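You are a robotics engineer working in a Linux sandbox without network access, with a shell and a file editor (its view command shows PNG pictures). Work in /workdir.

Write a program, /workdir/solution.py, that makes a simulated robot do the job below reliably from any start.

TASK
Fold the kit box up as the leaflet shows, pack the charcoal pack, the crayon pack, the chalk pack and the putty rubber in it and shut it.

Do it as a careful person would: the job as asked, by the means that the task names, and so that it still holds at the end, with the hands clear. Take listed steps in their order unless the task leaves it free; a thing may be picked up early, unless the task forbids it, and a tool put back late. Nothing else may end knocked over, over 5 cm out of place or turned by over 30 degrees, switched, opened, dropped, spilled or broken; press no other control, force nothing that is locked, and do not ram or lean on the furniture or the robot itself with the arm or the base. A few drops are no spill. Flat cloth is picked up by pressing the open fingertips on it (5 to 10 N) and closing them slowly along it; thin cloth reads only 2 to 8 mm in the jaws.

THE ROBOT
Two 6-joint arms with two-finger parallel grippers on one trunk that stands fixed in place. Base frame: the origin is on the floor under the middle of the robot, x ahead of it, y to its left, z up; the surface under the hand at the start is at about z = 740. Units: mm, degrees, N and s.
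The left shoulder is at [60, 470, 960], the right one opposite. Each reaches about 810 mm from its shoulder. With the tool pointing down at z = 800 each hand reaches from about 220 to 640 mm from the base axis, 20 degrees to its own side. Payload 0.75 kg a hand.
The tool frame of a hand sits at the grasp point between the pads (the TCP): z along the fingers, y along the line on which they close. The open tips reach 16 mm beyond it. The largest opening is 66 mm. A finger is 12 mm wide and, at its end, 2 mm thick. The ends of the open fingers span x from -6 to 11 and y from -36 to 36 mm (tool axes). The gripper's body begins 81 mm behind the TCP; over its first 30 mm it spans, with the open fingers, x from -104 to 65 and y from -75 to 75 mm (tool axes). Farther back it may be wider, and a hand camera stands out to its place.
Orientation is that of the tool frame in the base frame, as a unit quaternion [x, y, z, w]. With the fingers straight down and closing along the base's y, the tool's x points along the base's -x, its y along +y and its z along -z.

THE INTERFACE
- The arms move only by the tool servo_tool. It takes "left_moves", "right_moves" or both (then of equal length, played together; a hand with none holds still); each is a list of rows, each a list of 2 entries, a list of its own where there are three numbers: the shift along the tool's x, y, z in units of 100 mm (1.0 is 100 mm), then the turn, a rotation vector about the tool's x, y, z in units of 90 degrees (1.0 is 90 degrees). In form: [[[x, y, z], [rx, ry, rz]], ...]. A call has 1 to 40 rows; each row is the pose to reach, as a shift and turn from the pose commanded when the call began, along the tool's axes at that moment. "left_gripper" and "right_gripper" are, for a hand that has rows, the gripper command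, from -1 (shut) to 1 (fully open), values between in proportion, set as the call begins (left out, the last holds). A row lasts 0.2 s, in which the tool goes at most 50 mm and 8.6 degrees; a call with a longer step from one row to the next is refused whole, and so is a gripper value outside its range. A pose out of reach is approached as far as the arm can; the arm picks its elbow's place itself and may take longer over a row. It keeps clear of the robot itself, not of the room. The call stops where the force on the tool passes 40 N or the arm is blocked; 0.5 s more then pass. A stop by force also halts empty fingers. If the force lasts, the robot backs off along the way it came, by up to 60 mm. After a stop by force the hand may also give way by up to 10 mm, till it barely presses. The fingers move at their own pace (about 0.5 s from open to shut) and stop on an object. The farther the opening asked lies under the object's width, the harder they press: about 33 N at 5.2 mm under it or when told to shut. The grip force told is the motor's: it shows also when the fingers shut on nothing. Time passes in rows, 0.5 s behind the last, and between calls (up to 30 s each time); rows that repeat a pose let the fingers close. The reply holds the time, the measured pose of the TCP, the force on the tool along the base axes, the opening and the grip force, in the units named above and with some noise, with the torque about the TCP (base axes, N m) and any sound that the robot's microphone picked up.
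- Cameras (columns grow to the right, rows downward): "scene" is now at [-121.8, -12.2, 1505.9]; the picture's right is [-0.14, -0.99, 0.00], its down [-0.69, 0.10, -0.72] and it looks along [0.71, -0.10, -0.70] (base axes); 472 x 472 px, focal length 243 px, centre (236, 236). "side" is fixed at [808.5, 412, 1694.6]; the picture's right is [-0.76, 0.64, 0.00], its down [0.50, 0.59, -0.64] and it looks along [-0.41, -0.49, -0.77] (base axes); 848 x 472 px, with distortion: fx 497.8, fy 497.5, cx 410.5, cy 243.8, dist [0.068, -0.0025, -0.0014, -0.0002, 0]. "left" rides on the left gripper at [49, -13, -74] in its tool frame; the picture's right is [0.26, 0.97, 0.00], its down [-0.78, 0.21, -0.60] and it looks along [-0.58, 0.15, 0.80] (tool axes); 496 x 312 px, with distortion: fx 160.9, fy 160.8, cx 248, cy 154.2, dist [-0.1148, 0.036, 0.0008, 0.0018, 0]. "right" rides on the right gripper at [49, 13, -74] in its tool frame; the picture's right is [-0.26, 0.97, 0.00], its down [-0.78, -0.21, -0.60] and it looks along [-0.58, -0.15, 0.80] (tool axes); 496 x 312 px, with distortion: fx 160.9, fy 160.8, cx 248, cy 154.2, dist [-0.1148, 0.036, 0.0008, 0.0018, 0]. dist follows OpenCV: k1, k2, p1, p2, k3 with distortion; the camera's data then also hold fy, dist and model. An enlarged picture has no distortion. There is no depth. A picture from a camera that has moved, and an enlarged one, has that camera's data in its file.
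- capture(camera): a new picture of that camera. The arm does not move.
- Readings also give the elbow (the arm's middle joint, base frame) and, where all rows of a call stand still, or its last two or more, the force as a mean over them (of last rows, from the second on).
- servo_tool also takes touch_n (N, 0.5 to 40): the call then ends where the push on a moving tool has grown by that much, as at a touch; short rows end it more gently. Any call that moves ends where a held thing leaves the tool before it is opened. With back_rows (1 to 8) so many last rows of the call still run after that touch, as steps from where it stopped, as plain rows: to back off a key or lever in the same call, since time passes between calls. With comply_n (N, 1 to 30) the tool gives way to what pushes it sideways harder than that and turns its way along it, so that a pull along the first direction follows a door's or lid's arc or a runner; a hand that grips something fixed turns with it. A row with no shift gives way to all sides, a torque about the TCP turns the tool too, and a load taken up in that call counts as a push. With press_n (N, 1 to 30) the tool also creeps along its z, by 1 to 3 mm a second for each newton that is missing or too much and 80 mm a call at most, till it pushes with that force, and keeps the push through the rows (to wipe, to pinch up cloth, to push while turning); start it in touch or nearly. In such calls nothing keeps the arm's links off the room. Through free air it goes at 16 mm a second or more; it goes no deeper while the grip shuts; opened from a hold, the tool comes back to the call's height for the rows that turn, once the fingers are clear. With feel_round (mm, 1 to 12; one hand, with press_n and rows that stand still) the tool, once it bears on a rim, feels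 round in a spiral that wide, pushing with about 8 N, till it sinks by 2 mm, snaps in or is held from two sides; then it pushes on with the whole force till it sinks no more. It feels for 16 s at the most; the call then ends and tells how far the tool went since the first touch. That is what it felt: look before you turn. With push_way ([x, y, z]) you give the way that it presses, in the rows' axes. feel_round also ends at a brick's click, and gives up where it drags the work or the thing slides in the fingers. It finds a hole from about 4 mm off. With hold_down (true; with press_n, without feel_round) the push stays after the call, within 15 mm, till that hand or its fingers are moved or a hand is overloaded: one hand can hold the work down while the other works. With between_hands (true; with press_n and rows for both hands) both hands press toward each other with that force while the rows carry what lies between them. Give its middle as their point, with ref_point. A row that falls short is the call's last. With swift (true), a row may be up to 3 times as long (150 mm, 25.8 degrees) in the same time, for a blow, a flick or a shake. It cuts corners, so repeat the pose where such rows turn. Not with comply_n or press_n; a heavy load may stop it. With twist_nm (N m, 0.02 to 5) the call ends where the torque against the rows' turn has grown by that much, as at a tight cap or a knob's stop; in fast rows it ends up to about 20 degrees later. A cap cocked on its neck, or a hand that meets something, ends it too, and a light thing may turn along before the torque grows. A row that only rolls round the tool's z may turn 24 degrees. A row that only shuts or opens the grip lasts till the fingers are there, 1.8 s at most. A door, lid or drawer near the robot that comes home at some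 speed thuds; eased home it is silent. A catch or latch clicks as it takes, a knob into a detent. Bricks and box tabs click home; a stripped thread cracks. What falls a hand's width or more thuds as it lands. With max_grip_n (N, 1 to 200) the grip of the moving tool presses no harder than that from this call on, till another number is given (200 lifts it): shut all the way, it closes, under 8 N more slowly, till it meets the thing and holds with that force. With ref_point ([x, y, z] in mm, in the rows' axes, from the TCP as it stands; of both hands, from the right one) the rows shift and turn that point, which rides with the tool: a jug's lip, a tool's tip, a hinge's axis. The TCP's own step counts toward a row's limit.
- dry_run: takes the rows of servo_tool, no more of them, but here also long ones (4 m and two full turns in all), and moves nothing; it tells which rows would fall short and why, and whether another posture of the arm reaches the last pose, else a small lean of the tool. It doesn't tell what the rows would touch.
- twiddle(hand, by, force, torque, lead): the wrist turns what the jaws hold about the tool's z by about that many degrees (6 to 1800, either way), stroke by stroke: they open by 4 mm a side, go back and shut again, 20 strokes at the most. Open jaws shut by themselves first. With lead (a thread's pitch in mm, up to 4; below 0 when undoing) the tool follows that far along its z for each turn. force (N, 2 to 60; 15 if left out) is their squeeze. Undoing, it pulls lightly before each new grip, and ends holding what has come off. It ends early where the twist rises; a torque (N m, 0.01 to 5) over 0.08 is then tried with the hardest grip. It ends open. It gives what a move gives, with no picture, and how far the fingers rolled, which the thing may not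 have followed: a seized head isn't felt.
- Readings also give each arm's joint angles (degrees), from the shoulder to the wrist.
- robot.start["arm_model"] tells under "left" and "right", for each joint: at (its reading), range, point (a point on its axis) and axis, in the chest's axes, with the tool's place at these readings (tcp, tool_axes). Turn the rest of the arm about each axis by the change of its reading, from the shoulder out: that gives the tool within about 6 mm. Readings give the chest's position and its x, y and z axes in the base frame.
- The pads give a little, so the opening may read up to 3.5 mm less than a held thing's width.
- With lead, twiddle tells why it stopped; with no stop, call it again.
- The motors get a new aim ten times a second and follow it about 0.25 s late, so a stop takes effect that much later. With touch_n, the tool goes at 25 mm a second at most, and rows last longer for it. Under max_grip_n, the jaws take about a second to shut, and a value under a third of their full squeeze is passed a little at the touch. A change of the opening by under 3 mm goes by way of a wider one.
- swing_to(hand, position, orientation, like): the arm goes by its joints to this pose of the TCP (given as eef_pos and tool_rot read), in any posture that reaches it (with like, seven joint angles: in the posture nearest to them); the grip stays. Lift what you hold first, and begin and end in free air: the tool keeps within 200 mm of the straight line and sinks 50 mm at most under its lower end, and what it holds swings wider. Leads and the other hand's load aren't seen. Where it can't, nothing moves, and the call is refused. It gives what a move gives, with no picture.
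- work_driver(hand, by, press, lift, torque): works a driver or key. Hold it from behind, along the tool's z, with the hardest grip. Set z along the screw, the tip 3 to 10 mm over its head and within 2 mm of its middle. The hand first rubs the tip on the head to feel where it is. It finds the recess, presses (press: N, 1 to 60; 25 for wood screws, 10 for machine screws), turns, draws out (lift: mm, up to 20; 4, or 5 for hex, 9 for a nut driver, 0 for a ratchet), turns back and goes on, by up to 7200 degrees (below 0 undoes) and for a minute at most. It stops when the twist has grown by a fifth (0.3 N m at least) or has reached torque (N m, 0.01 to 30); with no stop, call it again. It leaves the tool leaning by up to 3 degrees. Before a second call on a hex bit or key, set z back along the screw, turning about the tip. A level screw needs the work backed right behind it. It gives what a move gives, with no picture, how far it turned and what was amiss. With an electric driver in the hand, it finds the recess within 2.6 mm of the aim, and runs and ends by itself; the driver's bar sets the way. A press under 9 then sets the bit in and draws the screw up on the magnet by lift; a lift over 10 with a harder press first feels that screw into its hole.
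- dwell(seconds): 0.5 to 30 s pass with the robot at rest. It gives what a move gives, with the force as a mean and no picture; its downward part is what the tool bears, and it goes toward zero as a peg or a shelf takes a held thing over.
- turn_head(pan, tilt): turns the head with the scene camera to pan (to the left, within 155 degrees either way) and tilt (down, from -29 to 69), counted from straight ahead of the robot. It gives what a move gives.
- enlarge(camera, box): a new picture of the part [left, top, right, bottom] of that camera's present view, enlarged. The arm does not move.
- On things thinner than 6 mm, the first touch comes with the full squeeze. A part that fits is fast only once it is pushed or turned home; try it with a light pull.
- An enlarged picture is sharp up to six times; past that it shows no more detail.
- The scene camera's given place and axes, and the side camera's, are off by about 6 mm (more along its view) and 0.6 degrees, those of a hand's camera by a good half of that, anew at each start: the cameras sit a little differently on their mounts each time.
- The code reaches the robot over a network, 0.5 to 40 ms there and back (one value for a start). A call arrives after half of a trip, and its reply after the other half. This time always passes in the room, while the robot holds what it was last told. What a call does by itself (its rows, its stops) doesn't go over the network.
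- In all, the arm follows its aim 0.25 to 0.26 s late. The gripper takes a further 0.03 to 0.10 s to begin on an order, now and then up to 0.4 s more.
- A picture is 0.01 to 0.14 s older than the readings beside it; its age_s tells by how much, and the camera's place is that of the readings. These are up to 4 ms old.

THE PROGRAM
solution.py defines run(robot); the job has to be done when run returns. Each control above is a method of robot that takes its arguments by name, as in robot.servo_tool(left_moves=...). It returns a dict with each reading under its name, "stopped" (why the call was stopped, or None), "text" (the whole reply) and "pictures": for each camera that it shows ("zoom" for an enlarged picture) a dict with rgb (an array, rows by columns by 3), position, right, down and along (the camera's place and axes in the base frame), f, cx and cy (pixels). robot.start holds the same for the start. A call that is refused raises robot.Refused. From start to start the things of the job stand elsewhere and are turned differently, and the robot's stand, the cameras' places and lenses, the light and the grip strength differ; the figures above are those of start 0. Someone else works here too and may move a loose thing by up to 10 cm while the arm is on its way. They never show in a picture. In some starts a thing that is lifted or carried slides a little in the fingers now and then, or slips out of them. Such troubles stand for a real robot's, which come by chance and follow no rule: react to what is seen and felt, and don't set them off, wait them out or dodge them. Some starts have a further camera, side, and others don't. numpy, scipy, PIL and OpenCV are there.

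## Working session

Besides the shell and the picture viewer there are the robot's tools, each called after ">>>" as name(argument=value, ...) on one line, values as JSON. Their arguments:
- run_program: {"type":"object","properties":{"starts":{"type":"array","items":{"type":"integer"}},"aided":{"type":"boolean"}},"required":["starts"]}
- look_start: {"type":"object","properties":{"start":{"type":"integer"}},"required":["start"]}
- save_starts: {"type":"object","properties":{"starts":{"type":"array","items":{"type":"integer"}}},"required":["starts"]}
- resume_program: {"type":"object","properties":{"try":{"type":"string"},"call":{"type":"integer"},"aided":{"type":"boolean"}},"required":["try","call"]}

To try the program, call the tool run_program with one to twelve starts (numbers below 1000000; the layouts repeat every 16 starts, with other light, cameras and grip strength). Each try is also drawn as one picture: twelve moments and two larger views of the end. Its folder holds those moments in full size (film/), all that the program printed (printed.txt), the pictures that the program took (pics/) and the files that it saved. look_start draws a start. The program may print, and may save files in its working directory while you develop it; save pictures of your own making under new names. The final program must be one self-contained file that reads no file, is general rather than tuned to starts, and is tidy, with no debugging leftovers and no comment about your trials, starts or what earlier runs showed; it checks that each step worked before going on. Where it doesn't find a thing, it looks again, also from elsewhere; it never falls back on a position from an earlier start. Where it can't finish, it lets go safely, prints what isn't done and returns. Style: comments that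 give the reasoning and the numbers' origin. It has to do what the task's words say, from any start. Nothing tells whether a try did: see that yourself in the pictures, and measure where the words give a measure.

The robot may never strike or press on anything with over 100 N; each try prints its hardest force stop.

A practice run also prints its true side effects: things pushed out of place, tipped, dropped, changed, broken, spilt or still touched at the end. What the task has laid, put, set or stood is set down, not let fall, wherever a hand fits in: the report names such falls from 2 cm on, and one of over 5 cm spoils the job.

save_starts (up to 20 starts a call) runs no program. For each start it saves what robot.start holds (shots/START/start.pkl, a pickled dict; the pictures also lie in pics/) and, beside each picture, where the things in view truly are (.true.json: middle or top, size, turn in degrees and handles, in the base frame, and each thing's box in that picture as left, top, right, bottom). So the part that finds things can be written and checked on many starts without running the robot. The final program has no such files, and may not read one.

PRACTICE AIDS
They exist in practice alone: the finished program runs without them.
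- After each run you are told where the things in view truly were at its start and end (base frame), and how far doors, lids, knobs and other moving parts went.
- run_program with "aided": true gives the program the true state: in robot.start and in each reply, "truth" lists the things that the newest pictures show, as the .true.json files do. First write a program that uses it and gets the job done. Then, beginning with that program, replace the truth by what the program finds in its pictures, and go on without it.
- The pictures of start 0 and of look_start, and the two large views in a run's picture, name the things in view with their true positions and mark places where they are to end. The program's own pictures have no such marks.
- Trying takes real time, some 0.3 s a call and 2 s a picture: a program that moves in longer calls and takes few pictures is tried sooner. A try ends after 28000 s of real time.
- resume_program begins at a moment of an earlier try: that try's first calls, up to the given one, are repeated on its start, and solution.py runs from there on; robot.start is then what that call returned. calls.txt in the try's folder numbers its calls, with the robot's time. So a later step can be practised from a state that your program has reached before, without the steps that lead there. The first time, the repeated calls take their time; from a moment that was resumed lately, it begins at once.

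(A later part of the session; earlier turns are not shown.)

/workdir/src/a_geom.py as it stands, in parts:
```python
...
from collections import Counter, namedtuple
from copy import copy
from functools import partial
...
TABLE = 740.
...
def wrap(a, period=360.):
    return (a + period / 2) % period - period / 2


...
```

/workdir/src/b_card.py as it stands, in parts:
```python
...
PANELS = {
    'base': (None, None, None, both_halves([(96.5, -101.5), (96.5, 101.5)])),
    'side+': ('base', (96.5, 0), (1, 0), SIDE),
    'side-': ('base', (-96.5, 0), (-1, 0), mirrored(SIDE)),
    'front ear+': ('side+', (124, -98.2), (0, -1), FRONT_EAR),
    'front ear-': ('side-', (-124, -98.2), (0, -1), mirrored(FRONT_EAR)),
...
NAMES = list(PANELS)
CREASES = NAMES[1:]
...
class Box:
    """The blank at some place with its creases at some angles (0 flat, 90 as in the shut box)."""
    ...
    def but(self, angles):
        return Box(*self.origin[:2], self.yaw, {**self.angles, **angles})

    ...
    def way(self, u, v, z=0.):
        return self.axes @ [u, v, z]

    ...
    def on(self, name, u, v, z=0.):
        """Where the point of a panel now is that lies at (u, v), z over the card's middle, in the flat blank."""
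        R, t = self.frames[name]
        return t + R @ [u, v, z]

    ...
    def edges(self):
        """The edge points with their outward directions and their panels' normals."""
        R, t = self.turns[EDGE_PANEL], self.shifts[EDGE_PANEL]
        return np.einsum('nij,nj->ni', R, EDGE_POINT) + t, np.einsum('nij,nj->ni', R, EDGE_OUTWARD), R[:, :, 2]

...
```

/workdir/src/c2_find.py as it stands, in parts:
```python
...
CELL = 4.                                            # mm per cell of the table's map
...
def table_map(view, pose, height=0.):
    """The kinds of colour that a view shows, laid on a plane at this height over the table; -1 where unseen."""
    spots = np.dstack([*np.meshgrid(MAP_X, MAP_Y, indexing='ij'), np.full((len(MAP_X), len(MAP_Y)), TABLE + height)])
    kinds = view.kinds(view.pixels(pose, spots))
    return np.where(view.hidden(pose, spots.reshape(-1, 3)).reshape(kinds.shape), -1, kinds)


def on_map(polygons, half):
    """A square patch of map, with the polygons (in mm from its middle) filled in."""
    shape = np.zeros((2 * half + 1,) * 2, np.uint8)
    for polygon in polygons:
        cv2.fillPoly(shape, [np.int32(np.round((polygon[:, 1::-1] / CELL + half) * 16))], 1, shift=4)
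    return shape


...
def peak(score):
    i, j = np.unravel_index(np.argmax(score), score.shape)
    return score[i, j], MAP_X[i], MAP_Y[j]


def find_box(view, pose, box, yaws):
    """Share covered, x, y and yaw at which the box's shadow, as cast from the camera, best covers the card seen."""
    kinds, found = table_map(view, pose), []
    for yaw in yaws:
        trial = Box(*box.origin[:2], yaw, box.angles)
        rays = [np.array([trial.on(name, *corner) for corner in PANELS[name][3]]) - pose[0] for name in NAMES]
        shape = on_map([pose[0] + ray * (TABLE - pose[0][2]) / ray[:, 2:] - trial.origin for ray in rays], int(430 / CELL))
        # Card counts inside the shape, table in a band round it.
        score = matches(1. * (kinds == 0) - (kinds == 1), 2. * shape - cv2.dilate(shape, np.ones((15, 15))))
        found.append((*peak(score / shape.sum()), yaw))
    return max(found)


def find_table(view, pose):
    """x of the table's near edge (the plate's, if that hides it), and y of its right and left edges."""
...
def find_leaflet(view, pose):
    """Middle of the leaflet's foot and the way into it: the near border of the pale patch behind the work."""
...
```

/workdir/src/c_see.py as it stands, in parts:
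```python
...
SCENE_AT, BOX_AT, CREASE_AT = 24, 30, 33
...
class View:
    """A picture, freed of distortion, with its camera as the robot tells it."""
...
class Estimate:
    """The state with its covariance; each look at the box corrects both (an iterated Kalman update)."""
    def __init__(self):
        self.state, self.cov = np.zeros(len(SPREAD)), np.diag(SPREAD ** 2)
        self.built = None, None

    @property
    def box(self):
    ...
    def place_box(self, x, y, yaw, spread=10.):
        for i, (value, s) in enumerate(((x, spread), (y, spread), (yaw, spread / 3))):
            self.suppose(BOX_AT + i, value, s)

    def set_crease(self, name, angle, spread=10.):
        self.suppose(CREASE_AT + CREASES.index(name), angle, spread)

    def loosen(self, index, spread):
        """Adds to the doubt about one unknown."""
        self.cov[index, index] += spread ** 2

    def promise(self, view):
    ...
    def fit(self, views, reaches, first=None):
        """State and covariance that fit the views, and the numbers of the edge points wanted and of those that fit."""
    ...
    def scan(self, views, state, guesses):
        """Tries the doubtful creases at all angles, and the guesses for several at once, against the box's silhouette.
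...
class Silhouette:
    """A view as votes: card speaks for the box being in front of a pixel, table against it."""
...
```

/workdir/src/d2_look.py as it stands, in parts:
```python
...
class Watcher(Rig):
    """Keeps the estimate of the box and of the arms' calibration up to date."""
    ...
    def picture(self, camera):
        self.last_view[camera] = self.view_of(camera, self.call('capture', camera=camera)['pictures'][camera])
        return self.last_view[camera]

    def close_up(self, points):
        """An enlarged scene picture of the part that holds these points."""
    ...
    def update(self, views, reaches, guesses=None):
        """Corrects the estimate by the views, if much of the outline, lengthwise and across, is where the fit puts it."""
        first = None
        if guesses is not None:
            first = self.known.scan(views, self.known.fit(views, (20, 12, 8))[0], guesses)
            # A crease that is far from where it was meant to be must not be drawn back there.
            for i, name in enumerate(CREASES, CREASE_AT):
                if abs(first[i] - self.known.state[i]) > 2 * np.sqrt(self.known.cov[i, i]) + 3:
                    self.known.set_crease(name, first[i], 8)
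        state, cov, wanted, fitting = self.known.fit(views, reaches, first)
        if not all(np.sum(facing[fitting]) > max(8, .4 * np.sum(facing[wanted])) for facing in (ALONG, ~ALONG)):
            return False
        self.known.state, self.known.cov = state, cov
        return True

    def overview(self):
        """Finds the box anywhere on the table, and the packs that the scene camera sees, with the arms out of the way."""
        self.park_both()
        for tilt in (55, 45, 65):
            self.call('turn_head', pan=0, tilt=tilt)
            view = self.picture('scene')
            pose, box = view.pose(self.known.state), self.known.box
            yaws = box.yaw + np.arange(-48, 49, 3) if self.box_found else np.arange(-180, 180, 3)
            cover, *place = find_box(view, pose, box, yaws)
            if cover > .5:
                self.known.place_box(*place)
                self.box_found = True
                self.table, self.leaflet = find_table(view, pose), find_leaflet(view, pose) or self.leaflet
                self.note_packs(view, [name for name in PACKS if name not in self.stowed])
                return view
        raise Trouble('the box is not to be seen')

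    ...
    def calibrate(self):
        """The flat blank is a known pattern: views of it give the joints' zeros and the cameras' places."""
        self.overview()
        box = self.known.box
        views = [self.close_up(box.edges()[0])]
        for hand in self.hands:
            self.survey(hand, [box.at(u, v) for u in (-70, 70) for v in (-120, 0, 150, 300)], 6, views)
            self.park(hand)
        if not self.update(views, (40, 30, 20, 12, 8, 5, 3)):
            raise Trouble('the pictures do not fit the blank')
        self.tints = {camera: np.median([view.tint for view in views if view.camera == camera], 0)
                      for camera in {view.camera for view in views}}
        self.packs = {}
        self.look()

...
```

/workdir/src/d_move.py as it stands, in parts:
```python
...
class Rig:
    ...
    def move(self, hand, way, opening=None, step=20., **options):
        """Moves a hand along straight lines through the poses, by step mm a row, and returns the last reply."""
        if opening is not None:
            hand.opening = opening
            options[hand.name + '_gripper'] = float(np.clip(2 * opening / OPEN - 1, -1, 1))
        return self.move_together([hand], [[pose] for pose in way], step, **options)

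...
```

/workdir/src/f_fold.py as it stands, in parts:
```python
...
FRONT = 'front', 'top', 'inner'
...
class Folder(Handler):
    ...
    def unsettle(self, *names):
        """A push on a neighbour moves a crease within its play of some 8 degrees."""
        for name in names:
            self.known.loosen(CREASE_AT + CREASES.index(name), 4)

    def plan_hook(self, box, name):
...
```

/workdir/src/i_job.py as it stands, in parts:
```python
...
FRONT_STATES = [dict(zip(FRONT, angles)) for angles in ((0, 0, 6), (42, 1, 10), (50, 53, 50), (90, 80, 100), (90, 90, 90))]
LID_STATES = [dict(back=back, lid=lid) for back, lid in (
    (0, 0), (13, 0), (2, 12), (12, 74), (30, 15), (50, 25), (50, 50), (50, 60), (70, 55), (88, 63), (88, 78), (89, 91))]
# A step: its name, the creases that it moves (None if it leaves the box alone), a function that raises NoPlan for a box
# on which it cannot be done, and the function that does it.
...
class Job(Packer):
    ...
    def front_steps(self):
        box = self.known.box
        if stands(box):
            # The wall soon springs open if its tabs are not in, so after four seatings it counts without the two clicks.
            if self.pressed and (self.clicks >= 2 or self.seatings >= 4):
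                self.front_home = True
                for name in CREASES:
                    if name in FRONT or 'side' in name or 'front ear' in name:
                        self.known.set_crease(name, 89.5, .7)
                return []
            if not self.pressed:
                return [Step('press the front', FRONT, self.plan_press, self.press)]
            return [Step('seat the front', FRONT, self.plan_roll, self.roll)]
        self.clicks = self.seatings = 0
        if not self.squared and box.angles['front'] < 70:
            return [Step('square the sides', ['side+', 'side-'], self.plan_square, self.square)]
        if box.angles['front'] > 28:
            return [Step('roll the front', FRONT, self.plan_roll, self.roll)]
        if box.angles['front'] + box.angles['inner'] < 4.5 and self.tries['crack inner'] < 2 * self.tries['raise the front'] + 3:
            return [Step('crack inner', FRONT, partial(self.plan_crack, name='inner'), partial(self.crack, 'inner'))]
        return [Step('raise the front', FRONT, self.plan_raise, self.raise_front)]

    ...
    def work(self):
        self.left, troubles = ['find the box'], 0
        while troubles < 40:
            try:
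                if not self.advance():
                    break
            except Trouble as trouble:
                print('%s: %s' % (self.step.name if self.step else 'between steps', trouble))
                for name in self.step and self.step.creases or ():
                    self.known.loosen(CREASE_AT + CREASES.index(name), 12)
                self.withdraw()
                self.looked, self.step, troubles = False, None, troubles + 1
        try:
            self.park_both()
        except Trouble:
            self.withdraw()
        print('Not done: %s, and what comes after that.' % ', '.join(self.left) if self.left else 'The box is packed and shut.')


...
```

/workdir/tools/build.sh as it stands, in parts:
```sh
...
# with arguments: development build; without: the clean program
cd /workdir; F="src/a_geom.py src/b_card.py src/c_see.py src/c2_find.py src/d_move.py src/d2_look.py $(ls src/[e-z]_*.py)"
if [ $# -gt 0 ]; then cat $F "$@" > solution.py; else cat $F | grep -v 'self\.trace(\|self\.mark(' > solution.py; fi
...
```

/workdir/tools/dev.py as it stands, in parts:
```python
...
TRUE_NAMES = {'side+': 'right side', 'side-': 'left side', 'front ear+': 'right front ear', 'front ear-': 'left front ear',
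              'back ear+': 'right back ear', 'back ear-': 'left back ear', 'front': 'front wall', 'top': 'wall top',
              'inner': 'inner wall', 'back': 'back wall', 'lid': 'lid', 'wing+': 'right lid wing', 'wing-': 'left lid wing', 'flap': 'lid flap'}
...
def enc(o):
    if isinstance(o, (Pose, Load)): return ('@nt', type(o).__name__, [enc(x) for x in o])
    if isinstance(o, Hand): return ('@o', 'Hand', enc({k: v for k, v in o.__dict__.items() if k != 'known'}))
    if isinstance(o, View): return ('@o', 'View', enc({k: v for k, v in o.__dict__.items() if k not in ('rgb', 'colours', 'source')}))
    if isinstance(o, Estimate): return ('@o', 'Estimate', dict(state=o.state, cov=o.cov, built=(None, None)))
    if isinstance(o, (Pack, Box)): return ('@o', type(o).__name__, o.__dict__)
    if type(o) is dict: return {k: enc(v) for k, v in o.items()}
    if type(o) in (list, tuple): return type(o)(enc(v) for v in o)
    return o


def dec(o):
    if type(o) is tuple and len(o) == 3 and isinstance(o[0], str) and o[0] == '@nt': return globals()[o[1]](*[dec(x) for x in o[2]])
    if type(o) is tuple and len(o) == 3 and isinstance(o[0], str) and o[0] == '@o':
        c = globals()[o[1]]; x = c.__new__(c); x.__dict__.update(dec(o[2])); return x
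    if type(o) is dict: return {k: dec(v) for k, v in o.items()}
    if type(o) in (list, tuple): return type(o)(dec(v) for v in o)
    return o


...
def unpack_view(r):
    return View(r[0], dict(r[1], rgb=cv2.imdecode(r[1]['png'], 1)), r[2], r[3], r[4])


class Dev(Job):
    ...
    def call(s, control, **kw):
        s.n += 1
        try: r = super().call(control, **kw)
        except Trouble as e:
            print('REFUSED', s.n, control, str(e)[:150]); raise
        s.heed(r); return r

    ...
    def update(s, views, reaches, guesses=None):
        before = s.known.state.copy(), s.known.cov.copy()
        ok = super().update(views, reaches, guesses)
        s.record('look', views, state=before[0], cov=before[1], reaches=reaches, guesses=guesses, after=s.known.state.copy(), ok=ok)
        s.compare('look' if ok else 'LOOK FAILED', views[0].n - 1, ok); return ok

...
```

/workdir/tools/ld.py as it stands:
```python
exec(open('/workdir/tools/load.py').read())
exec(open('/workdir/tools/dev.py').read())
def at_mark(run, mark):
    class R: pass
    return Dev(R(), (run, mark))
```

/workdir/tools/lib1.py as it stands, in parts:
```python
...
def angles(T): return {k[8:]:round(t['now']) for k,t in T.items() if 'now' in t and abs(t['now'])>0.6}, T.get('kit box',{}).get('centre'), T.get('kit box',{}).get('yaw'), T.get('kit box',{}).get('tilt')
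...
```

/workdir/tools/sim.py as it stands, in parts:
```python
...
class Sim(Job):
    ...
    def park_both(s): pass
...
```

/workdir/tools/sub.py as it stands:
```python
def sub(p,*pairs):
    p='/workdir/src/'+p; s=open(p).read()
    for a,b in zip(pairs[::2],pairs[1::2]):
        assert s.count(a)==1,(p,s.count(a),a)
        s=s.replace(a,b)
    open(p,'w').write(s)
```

```bash
cd /workdir && ls runs/078_start433/pics | tail -12; ls runs/078_start433/pics | wc -l; ls runs/078_start433/look* | tail -5; tail -22 runs/078_start433/calls.txt | head -14; cat $(ls runs/078_start433/pics/*scene.json | tail -1) | head -c 700; cat tools/load.py; du -sh runs; df -h . | tail -1
```

```text
978_right.json
978_right.png
981_zoom.json
981_zoom.png
982_left.json
982_left.png
986_zoom.json
986_zoom.png
988_zoom.json
988_zoom.png
999_scene.json
999_scene.png
986
runs/078_start433/look1197.pkl
runs/078_start433/look1211.pkl
runs/078_start433/look1225.pkl
runs/078_start433/look1240.pkl
runs/078_start433/look1255.pkl
1452 2594.0 s turn_head
1453 2594.0 s capture
1454 2594.2 s enlarge
1455 2595.4 s servo_tool
1456 2596.5 s servo_tool
1457 2597.2 s servo_tool
1458 2597.9 s swing_to
1459 2598.7 s servo_tool
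1460 2599.4 s swing_to
1461 2600.5 s turn_head
1462 2600.5 s capture
1463 2602.0 s turn_head
1464 2602.0 s capture
1465 2603.5 s turn_head
{"position": [-131.5, 0.1, 1490.9], "right": [0.0009, -1.0, 0.0], "down": [-0.8185, -0.0007, -0.5745], "along": [0.5745, 0.0005, -0.8185], "f": 224.2, "cx": 236.0, "cy": 236.0, "age_s": 0.022}import glob
SRC=''.join(open(f).read() for f in [f'/workdir/src/{n}.py' for n in 'a_geom b_card c_see c2_find d_move d2_look'.split()]+sorted(glob.glob('/workdir/src/[e-z]_*.py')))
exec(SRC)
import pickle, json, time
np.set_printoptions(precision=1,suppress=True,linewidth=200)
def truth_of(n):
    T={}
    for f in glob.glob(f'/workdir/shots/{n}/pics/*.true.json'):
        for t in json.load(open(f))['things']: T[t['name']]=t
    return T
5.5G	runs
/dev/vda        252G  7.1G   75G   9% /
```

```bash
cd /workdir && cp -r src old/src_0700 && cat tools/sub.py && cat > /tmp/e1.py <<'EOF'
exec(open('/workdir/tools/sub.py').read())
sub('c2_find.py', '''def find_box(view, pose, box, yaws):
    """Share covered, x, y and yaw at which the box's shadow, as cast from the camera, best covers the card seen."""
    kinds, found = table_map(view, pose), []
    for yaw in yaws:
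        trial = Box(*box.origin[:2], yaw, box.angles)
        rays = [np.array([trial.on(name, *corner) for corner in PANELS[name][3]]) - pose[0] for name in NAMES]
        shape = on_map([pose[0] + ray * (TABLE - pose[0][2]) / ray[:, 2:] - trial.origin for ray in rays], int(430 / CELL))
''', '''def find_box(kinds, eye, box, turns):
    """The share covered, and the box where its shadow, as cast from the camera, best covers the card on a map."""
    found = []
    for yaw in box.yaw + turns:
        trial = Box(*box.origin[:2], yaw, box.angles)
        rays = [np.array([trial.on(name, *corner) for corner in PANELS[name][3]]) - eye for name in NAMES]
        shape = on_map([eye + ray * (TABLE - eye[2]) / ray[:, 2:] - trial.origin for ray in rays], int(430 / CELL))
''', '''        found.append((*peak(score / shape.sum()), yaw))
    return max(found)
''', '''        found.append((*peak(score / shape.sum()), yaw))
    share, *place = max(found)
    return share, Box(*place, box.angles)
''')
sub('d2_look.py', '''    def overview(self):
        """Finds the box anywhere on the table, and the packs that the scene camera sees, with the arms out of the way."""
        self.park_both()
        for tilt in (55, 45, 65):
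            self.call('turn_head', pan=0, tilt=tilt)
            view = self.picture('scene')
            pose, box = view.pose(self.known.state), self.known.box
            yaws = box.yaw + np.arange(-48, 49, 3) if self.box_found else np.arange(-180, 180, 3)
            cover, *place = find_box(view, pose, box, yaws)
            if cover > .5:
                self.known.place_box(*place)
                self.box_found = True
                self.table, self.leaflet = find_table(view, pose), find_leaflet(view, pose) or self.leaflet
''', '''    def locate(self, view, guesses):
        """Puts the box where a scene view shows it, in one of the guessed shapes if that fits clearly better."""
        pose, box = view.pose(self.known.state), self.known.box
        find, cover = partial(find_box, table_map(view, pose), pose[0]), Silhouette(view, pose).cover
        turns = np.arange(-48, 49, 3) if self.box_found else np.arange(-180, 180, 3)
        share, found = find(box, turns)
        if guesses:
            rough = max((find(box.but(guess), np.arange(-12, 13, 6))[1] for guess in guesses), key=cover)
            other = find(rough, turns)
            if cover(other[1]) > 1.06 * cover(found):
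                share, found = other
        if share > .5:
            self.box_found = True
            self.known.place_box(*found.origin[:2], found.yaw)
            for name in CREASES:
                if found.angles[name] != box.angles[name]:
                    self.known.set_crease(name, found.angles[name])
        return share > .5

    def overview(self, guesses=()):
        """Finds the box anywhere on the table, and the packs that the scene camera sees, with the arms out of the way."""
        self.park_both()
        for tilt in (55, 45, 65):
            self.call('turn_head', pan=0, tilt=tilt)
            view = self.picture('scene')
            if self.locate(view, guesses):
                pose = view.pose(self.known.state)
                self.table, self.leaflet = find_table(view, pose), find_leaflet(view, pose) or self.leaflet
''', '''        first = None
        if guesses is not None:
            first = self.known.scan(views, self.known.fit(views, (20, 12, 8))[0], guesses)
            # A crease that is far from where it was meant to be must not be drawn back there.
            for i, name in enumerate(CREASES, CREASE_AT):
                if abs(first[i] - self.known.state[i]) > 2 * np.sqrt(self.known.cov[i, i]) + 3:
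                    self.known.set_crease(name, first[i], 8)
        state, cov, wanted, fitting = self.known.fit(views, reaches, first)
''', '''        prior, first = deepcopy(self.known), None
        if guesses is not None:
            first = prior.scan(views, prior.fit(views, (20, 12, 8))[0], guesses)
            # A crease that is far from where it was meant to be must not be drawn back there.
            for i, name in enumerate(CREASES, CREASE_AT):
                if abs(first[i] - prior.state[i]) > 2 * np.sqrt(prior.cov[i, i]) + 3:
                    prior.set_crease(name, first[i], 8)
        state, cov, wanted, fitting = prior.fit(views, reaches, first)
''', '''            self.overview()
            box = self.known.box
            views = [self.close_up(box.edges()[0])]
            doubt''', '''            self.overview(guesses)
            box = self.known.box
            views = [self.close_up(box.edges()[0])]
            doubt''', '''            for name in CREASES:
                self.known.loosen(CREASE_AT + CREASES.index(name), 4)
''', '''            self.known.loosen(CREASES, 4)
''')
sub('a_geom.py', 'from copy import copy', 'from copy import copy, deepcopy')
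sub('c_see.py', '''    def loosen(self, index, spread):
        """Adds to the doubt about one unknown."""
        self.cov[index, index] += spread ** 2
''', '''    def loosen(self, creases, spread):
        """Adds to the doubt about those of the creases that can still move."""
        for i, name in enumerate(CREASES, CREASE_AT):
            self.cov[i, i] += spread ** 2 * (name in creases and name not in self.locked)
''', '''        self.built = None, None

''', '''        self.locked = []                 # the creases that the tabs hold at a right angle
        self.built = None, None

''')
sub('f_fold.py', '''        for name in names:
            self.known.loosen(CREASE_AT + CREASES.index(name), 4)
''', '''        self.known.loosen(names, 4)
''')
sub('i_job.py', '''                for name in self.step and self.step.creases or ():
                    self.known.loosen(CREASE_AT + CREASES.index(name), 12)
''', '''                self.known.loosen(self.step and self.step.creases or (), 12)
''', '''                for name in CREASES:
                    if name in FRONT or 'side' in name or 'front ear' in name:
                        self.known.set_crease(name, 89.5, .7)
''', '''                self.known.locked = [*FRONT, 'side+', 'side-', 'front ear+', 'front ear-']
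                for name in self.known.locked:
                    self.known.set_crease(name, 89.5, .7)
''', '''LID_STATES = [dict(back=back, lid=lid) for back, lid in (
    (0, 0), (13, 0), (2, 12), (12, 74), (30, 15), (50, 25), (50, 50), (50, 60), (70, 55), (88, 63), (88, 78), (89, 91))]
''', '''LID_STATES = [dict(back=back, lid=lid) for back, lid in [
    *product((0, 13, 30, 48), (0, 15, 30, 45, 58)), (12, 74), (68, 50), (88, 63), (88, 78), (89, 91)]]
''')
EOF
python /tmp/e1.py && grep -n "loosen\|find_box" src/*.py tools/*.py | grep -v "^tools/\(x\|t\)[0-9_]" | cut -c1-160 | head -20; sed -i "s/dict(state=o.state, cov=o.cov, built=(None, None))/dict(state=o.state, cov=o.cov, built=(None, None), locked=o.locked)/; s/if type(o) is tuple and len(o) == 3 and isinstance(o\[0\], str) and o\[0\] == '@o':/if type(o) is tuple and len(o) == 3 and isinstance(o[0], str) and o[0] == '@o' and o[1] == 'Estimate' and 'locked' not in o[2]: o[2]['locked'] = []\n    &/" tools/dev.py
cat > tools/lidlook.py <<'EOF'
# re-run recorded lid looks (overview + update) from a wrong belief: lidlook.py run...
exec(open('/workdir/tools/ld.py').read())
import glob,sys,json
for run in sys.argv[1:]:
    files=sorted(glob.glob(f'/workdir/runs/{run}/look*.pkl')); base=None; place=None; k=0
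    for f in files:
        d=pickle.load(open(f,'rb'))
        if not d['guesses'] or 'back' not in d['guesses'][0]: continue
        T=d['truth']; tb=T['kit box']
        if base is None: base=d['state'].copy(),d['cov'].copy(); place=[*tb['centre'][:2],tb['yaw']]
        k+=1
        if k>9: break
        views=[unpack_view(v) for v in d['views']]
        pf=f'/workdir/runs/{run}/pics/%03d_scene'%(d['first']-1)
        if not os.path.exists(pf+'.png'): continue
        pic=json.load(open(pf+'.json')); pic['rgb']=cv2.imread(pf+'.png')[...,::-1].copy()
        view=View('scene',pic,None,views[0].spheres,views[0].tint)
        true=[T.get('kit box '+TRUE_NAMES[c],{}).get('now',np.nan) if T.get('kit box '+TRUE_NAMES[c],{}).get('n',0)>=d['first']-2 else np.nan for c in ('back','lid')]
        out=f"{run[-3:]} {d['n']} old {int(d['ok'])} true {true[0]:.0f},{true[1]:.0f}"
        for belief in ((88,90),(13,0)):
            w=Watcher.__new__(Watcher); w.known=Estimate(); w.known.state,w.known.cov=base[0].copy(),base[1].copy(); w.box_found=True
            w.known.locked=[*FRONT,'side+','side-','front ear+','front ear-']
            w.known.place_box(*place); w.known.set_crease('back',belief[0],10); w.known.set_crease('lid',belief[1],10); w.known.loosen(['flap'],12)
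            t0=time.time(); ok1=w.locate(view,LID_STATES); t1=time.time(); b=w.known.box
            out+=f" || loc {int(ok1)} {b.angles['back']:.0f},{b.angles['lid']:.0f} e{np.linalg.norm((b.origin-tb['centre'])[:2]):.0f} {wrap(b.yaw-tb['yaw']):.0f}"
            ok=w.update(views,(12,8,5,3),LID_STATES); b=w.known.box
            out+=f" upd {int(ok)} {b.angles['back']:.0f},{b.angles['lid']:.0f} e{np.linalg.norm((b.origin-tb['centre'])[:2]):.0f} {wrap(b.yaw-tb['yaw']):.0f}"
        print(out,'%.1fs'%(t1-t0),flush=True)
        place=[*tb['centre'][:2],tb['yaw']]
EOF
export OMP_NUM_THREADS=1 OPENBLAS_NUM_THREADS=1; (timeout 500 python tools/lidlook.py 078_start433 078_start434 078_start435 078_start437 078_start442 > /tmp/l1.txt 2>&1 &) ; timeout 500 python tools/lidlook.py 078_start436 078_start438 078_start439 > /tmp/l2.txt 2>&1; sleep 20; cat /tmp/l1.txt /tmp/l2.txt
```

```text
def sub(p,*pairs):
    p='/workdir/src/'+p; s=open(p).read()
    for a,b in zip(pairs[::2],pairs[1::2]):
        assert s.count(a)==1,(p,s.count(a),a)
        s=s.replace(a,b)
    open(p,'w').write(s)
src/c2_find.py:34:def find_box(kinds, eye, box, turns):
src/c_see.py:223:    def loosen(self, creases, spread):
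src/d2_look.py:84:        find, cover = partial(find_box, table_map(view, pose), pose[0]), Silhouette(view, pose).cover
src/d2_look.py:156:            self.known.loosen(CREASES, 4)
src/f_fold.py:179:        self.known.loosen(names, 4)
src/i_job.py:293:                self.known.loosen(self.step and self.step.creases or (), 12)
433 918 old 1 true 47,48 || loc 1 0,15 e11 -1 upd 1 49,50 e9 -1 || loc 1 13,0 e9 -1 upd 1 49,50 e9 -1 1.1s
433 961 old 0 true 50,46 || loc 1 48,58 e29 0 upd 1 52,45 e6 -1 || loc 1 48,58 e29 0 upd 1 52,45 e6 -1 1.3s
435 783 old 1 true 0,-0 || loc 1 0,0 e7 0 upd 1 -0,-0 e3 1 || loc 1 0,0 e7 0 upd 1 -0,-0 e3 1 1.4s
437 866 old 1 true 0,-0 || loc 1 0,0 e4 0 upd 1 -1,1 e2 0 || loc 1 13,0 e1 -6 upd 1 -0,0 e2 0 1.3s
437 889 old 1 true -0,0 || loc 1 0,0 e3 0 upd 1 2,-1 e3 -0 || loc 1 13,0 e1 -6 upd 1 2,-2 e3 -0 1.6s
437 912 old 1 true 12,-3 || loc 1 0,0 e3 0 upd 1 9,-0 e2 0 || loc 1 13,0 e1 -6 upd 1 9,-1 e2 0 1.6s
436 849 old 0 true 41,42 || loc 1 0,15 e3 0 upd 1 55,20 e2 -0 || loc 1 13,0 e3 -3 upd 1 52,27 e2 -0 1.2s
439 924 old 0 true 2,34 || loc 1 13,30 e19 -4 upd 1 1,35 e12 -1 || loc 1 13,30 e19 -4 upd 1 1,35 e12 -1 1.1s
```

```bash
cd /workdir && ls runs/078_start433/pics | grep 'png' | sed 's/.png//' | sort -n | tail -42 | tr '\n' ' '; grep -v servo runs/078_start433/calls.txt | awk '$1>905 && $1<925' | tr '\n' ';'
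```

```text
1379_scene 1380_zoom 1388_scene 1390_scene 1392_scene 1393_zoom 1401_scene 1403_scene 1405_scene 1406_zoom 1414_scene 1416_scene 1418_scene 1419_zoom 1427_scene 1429_scene 1431_scene 1432_zoom 1440_scene 1442_scene 1444_scene 1445_zoom 1453_scene 1455_scene 1457_scene 1458_zoom 1466_scene 1468_scene 1470_scene 1471_zoom 1479_scene 1481_scene 1483_scene 1484_zoom 1492_scene 1494_scene 1496_scene 1497_zoom 1505_scene 1507_scene 1509_scene 1510_zoom 907 1797.8 s enlarge;912 1808.2 s turn_head;913 1808.2 s capture;914 1808.8 s enlarge;916 1813.6 s capture;918 1818.0 s capture;921 1830.2 s enlarge;922 1830.2 s capture;923 1830.4 s enlarge;
```

```bash
cd /workdir && python - <<'EOF'
s=open('tools/lidlook.py').read()
s=s.replace("""        pf=f'/workdir/runs/{run}/pics/%03d_scene'%(d['first']-1)
        if not os.path.exists(pf+'.png'): continue
""","""        num=lambda p:int(os.path.basename(p).split('_')[0]); P=f'/workdir/runs/{run}/pics/'
        zs=[z for z in glob.glob(P+'*_zoom.png') if abs(num(z)-d['first'])<80]
        zs=[num(z) for z in zs if np.array_equal(cv2.imread(z)[...,::-1],views[0].rgb)]
        if not zs: print('no zoom',d['n']); continue
        pf=max([z for z in glob.glob(P+'*_scene.png') if num(z)<zs[0]],key=num)[:-4]
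""")
open('tools/lidlook.py','w').write(s)
EOF
export OMP_NUM_THREADS=1 OPENBLAS_NUM_THREADS=1; (timeout 550 python tools/lidlook.py 078_start433 078_start434 078_start435 078_start437 078_start442 > /tmp/l1.txt 2>&1 &) ; timeout 550 python tools/lidlook.py 078_start436 078_start438 078_start439 > /tmp/l2.txt 2>&1; sleep 25; cat /tmp/l1.txt /tmp/l2.txt
```

```text
433 851 old 1 true 0,-0 || loc 1 0,0 e7 0 upd 1 -0,0 e7 0 || loc 1 0,0 e7 0 upd 1 -0,0 e7 0 1.2s
433 875 old 1 true 12,-3 || loc 1 0,15 e8 0 upd 1 11,-2 e6 0 || loc 1 13,0 e7 0 upd 1 11,-3 e7 0 1.7s
433 918 old 1 true 47,48 || loc 1 48,58 e14 -1 upd 1 50,51 e9 -1 || loc 1 48,58 e14 -1 upd 1 50,51 e9 -1 1.5s
433 935 old 1 true nan,49 || loc 1 48,58 e15 -3 upd 1 49,48 e7 -0 || loc 1 48,58 e15 -3 upd 1 49,48 e7 -0 1.1s
433 961 old 0 true 50,46 || loc 1 48,58 e10 -6 upd 1 52,45 e6 -1 || loc 1 48,58 e10 -6 upd 1 52,45 e6 -1 1.3s
433 974 old 1 true 37,58 || loc 1 48,45 e16 6 upd 1 51,45 e23 5 || loc 1 48,45 e16 6 upd 1 51,45 e23 5 1.1s
433 991 old 1 true nan,48 || loc 1 48,45 e12 1 upd 1 43,47 e7 -0 || loc 1 48,45 e12 1 upd 1 43,47 e7 -0 1.3s
433 1029 old 0 true 50,49 || loc 1 48,58 e9 0 upd 1 50,49 e7 -1 || loc 1 48,58 e9 0 upd 1 50,49 e7 -1 1.5s
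433 1042 old 0 true 52,50 || loc 1 48,58 e8 -3 upd 1 51,50 e6 -1 || loc 1 48,58 e8 -3 upd 1 51,50 e6 -1 1.4s
434 749 old 1 true 12,-3 || loc 1 13,0 e3 0 upd 1 11,-3 e6 0 || loc 1 13,0 e3 0 upd 1 11,-3 e6 0 1.6s
434 792 old 1 true 88,91 || loc 1 88,90 e7 3 upd 1 89,90 e6 1 || loc 1 89,91 e7 3 upd 1 89,90 e6 1 1.1s
435 760 old 1 true -0,0 || loc 1 0,0 e4 0 upd 1 1,-1 e2 1 || loc 1 13,0 e2 6 upd 1 1,-1 e2 1 1.1s
435 783 old 1 true 0,-0 || loc 1 0,0 e4 0 upd 1 -0,-0 e3 1 || loc 1 13,0 e2 6 upd 1 0,-0 e3 1 1.6s
435 807 old 1 true 12,-4 || loc 1 0,15 e5 0 upd 1 10,-2 e3 0 || loc 1 13,0 e5 0 upd 1 10,-2 e3 0 1.2s
435 854 old 1 true 88,91 || loc 1 88,90 e1 -3 upd 1 88,90 e3 0 || loc 1 89,91 e1 0 upd 1 88,90 e3 0 1.3s
437 866 old 1 true 0,-0 || loc 1 0,0 e3 0 upd 1 -1,1 e2 0 || loc 1 13,0 e1 -6 upd 1 -0,0 e2 0 1.1s
437 889 old 1 true -0,0 || loc 1 0,0 e1 0 upd 1 2,-1 e3 -0 || loc 1 0,0 e1 0 upd 1 2,-1 e3 -0 1.0s
437 912 old 1 true 12,-3 || loc 1 0,15 e3 0 upd 1 9,-0 e2 0 || loc 1 13,0 e3 0 upd 1 9,-1 e2 0 1.0s
437 955 old 1 true 50,45 || loc 1 48,58 e7 -6 upd 1 51,45 e2 0 || loc 1 48,58 e7 -6 upd 1 51,45 e2 0 2.0s
437 982 old 0 true 49,43 || loc 1 48,45 e5 0 upd 1 50,42 e2 0 || loc 1 48,45 e5 0 upd 1 50,42 e2 0 1.2s
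437 995 old 1 true 45,41 || loc 1 48,45 e1 1 upd 1 46,46 e3 1 || loc 1 48,45 e1 1 upd 1 46,46 e3 1 1.4s
442 826 old 1 true 0,-0 || loc 1 0,0 e3 0 upd 1 0,-0 e1 -0 || loc 1 13,0 e4 -6 upd 1 0,-0 e1 -0 1.1s
442 849 old 1 true 0,-0 || loc 1 0,0 e5 3 upd 1 0,-0 e2 0 || loc 1 13,0 e4 -3 upd 1 1,-1 e1 0 1.0s
442 873 old 1 true 12,-4 || loc 1 13,0 e4 0 upd 1 12,-4 e1 0 || loc 1 13,0 e2 0 upd 1 12,-4 e1 0 1.0s
442 897 old 0 true 29,16 || loc 1 48,15 e140 -11 upd 1 25,44 e136 -9 || loc 1 48,15 e140 -11 upd 1 25,44 e136 -9 1.0s
442 910 old 0 true 29,16 || loc 1 48,0 e2 -3 upd 1 29,16 e1 0 || loc 1 48,0 e2 -3 upd 1 29,16 e1 0 1.0s
442 927 old 0 true 29,16 || loc 1 48,0 e2 -3 upd 1 30,16 e1 0 || loc 1 48,0 e2 -3 upd 1 30,16 e1 0 1.2s
442 942 old 0 true 29,16 || loc 1 48,0 e2 -3 upd 1 29,16 e1 0 || loc 1 48,0 e2 -3 upd 1 29,16 e1 0 1.7s
442 955 old 0 true 29,16 || loc 1 48,0 e6 -3 upd 1 29,17 e1 0 || loc 1 48,0 e6 -3 upd 1 29,17 e1 0 1.3s
442 972 old 0 true 29,16 || loc 1 48,0 e2 -3 upd 0 48,0 e2 -3 || loc 1 48,0 e2 -3 upd 0 48,0 e2 -3 1.5s
436 806 old 1 true 12,-4 || loc 1 0,15 e1 0 upd 1 9,-0 e2 -0 || loc 1 13,0 e5 -3 upd 1 10,-1 e2 -0 1.5s
436 849 old 0 true 41,42 || loc 1 48,45 e10 -3 upd 1 50,48 e2 -0 || loc 1 48,45 e10 -3 upd 1 50,48 e2 -0 1.5s
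436 862 old 1 true nan,42 || loc 1 30,58 e3 0 upd 1 41,43 e3 -0 || loc 1 30,58 e3 0 upd 1 41,43 e3 -0 1.5s
436 889 old 0 true 50,46 || loc 1 48,58 e4 -5 upd 1 51,46 e2 1 || loc 1 48,58 e4 -5 upd 1 51,46 e2 1 1.4s
436 902 old 0 true 52,51 || loc 1 48,45 e10 -8 upd 1 51,45 e11 -5 || loc 1 48,45 e10 -8 upd 1 51,45 e11 -5 1.0s
436 920 old 0 true 52,50 || loc 1 48,58 e3 0 upd 1 52,50 e2 0 || loc 1 48,58 e3 0 upd 1 52,50 e2 0 1.5s
436 933 old 0 true nan,50 || loc 1 48,58 e3 0 upd 1 51,52 e2 -0 || loc 1 48,58 e3 0 upd 1 51,52 e2 -0 1.4s
436 946 old 0 true 52,50 || loc 1 48,58 e3 0 upd 1 52,51 e2 0 || loc 1 48,58 e3 0 upd 1 52,51 e2 0 1.5s
436 963 old 1 true 52,50 || loc 1 48,58 e3 0 upd 1 53,50 e2 -0 || loc 1 48,58 e3 0 upd 1 53,50 e2 -0 1.0s
438 860 old 1 true 0,-0 || loc 1 0,0 e3 0 upd 1 -1,1 e1 0 || loc 1 13,0 e1 -6 upd 1 -1,1 e1 0 1.4s
438 884 old 1 true 12,-3 || loc 1 0,0 e9 5 upd 1 11,-2 e2 -0 || loc 1 13,0 e3 -1 upd 1 11,-2 e2 -1 1.1s
438 927 old 0 true 41,41 || loc 1 48,58 e2 -3 upd 1 40,45 e2 -0 || loc 1 48,58 e2 -3 upd 1 40,45 e2 -0 1.3s
438 940 old 0 true 41,41 || loc 1 48,30 e4 0 upd 1 41,41 e2 -0 || loc 1 48,30 e4 0 upd 1 41,41 e2 -0 1.2s
438 957 old 1 true 41,41 || loc 1 48,30 e4 0 upd 1 41,41 e2 -0 || loc 1 48,30 e4 0 upd 1 41,41 e2 -0 1.5s
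438 984 old 0 true 58,53 || loc 1 48,58 e2 -2 upd 1 49,48 e2 0 || loc 1 48,58 e2 -2 upd 1 49,48 e2 0 1.3s
438 997 old 1 true nan,50 || loc 1 48,58 e2 0 upd 1 49,52 e2 1 || loc 1 48,58 e2 0 upd 1 49,52 e2 1 1.2s
438 1026 old 0 true 50,46 || loc 1 48,58 e1 -1 upd 1 51,46 e2 -0 || loc 1 48,58 e1 -1 upd 1 51,46 e2 -0 1.7s
438 1039 old 0 true 46,46 || loc 1 48,58 e1 -2 upd 1 48,50 e1 1 || loc 1 48,58 e1 -2 upd 1 48,50 e1 1 1.6s
439 767 old 1 true 13,-3 || loc 1 0,15 e11 0 upd 1 11,-1 e10 -1 || loc 1 13,0 e13 -3 upd 1 12,-2 e10 -1 1.1s
439 810 old 1 true 50,43 || loc 1 48,45 e11 -3 upd 1 50,44 e10 -1 || loc 1 48,45 e11 -3 upd 1 50,44 e10 -1 1.3s
439 837 old 0 true 47,49 || loc 1 48,45 e18 -1 upd 1 49,43 e12 1 || loc 1 48,45 e18 -1 upd 1 49,43 e12 1 1.0s
439 850 old 0 true 4,74 || loc 1 48,45 e14 -8 upd 1 49,41 e8 -6 || loc 1 48,45 e14 -8 upd 1 49,41 e8 -6 1.0s
439 867 old 0 true 2,34 || loc 1 0,58 e164 2 upd 0 0,58 e164 2 || loc 1 0,58 e164 2 upd 0 0,58 e164 2 1.0s
439 881 old 0 true 2,34 || loc 1 0,45 e17 -3 upd 1 -0,37 e12 -1 || loc 1 0,45 e17 -3 upd 1 -0,37 e12 -1 1.1s
439 894 old 0 true 2,nan || loc 1 0,45 e17 -3 upd 1 -1,37 e12 -1 || loc 1 0,45 e17 -3 upd 1 -1,37 e12 -1 1.0s
439 911 old 0 true 2,34 || loc 1 0,45 e17 -3 upd 1 1,36 e12 -1 || loc 1 0,45 e17 -3 upd 1 1,36 e12 -1 1.6s
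439 924 old 0 true 2,34 || loc 1 0,45 e17 -3 upd 1 0,36 e12 -1 || loc 1 0,45 e17 -3 upd 1 0,36 e12 -1 1.9s
```

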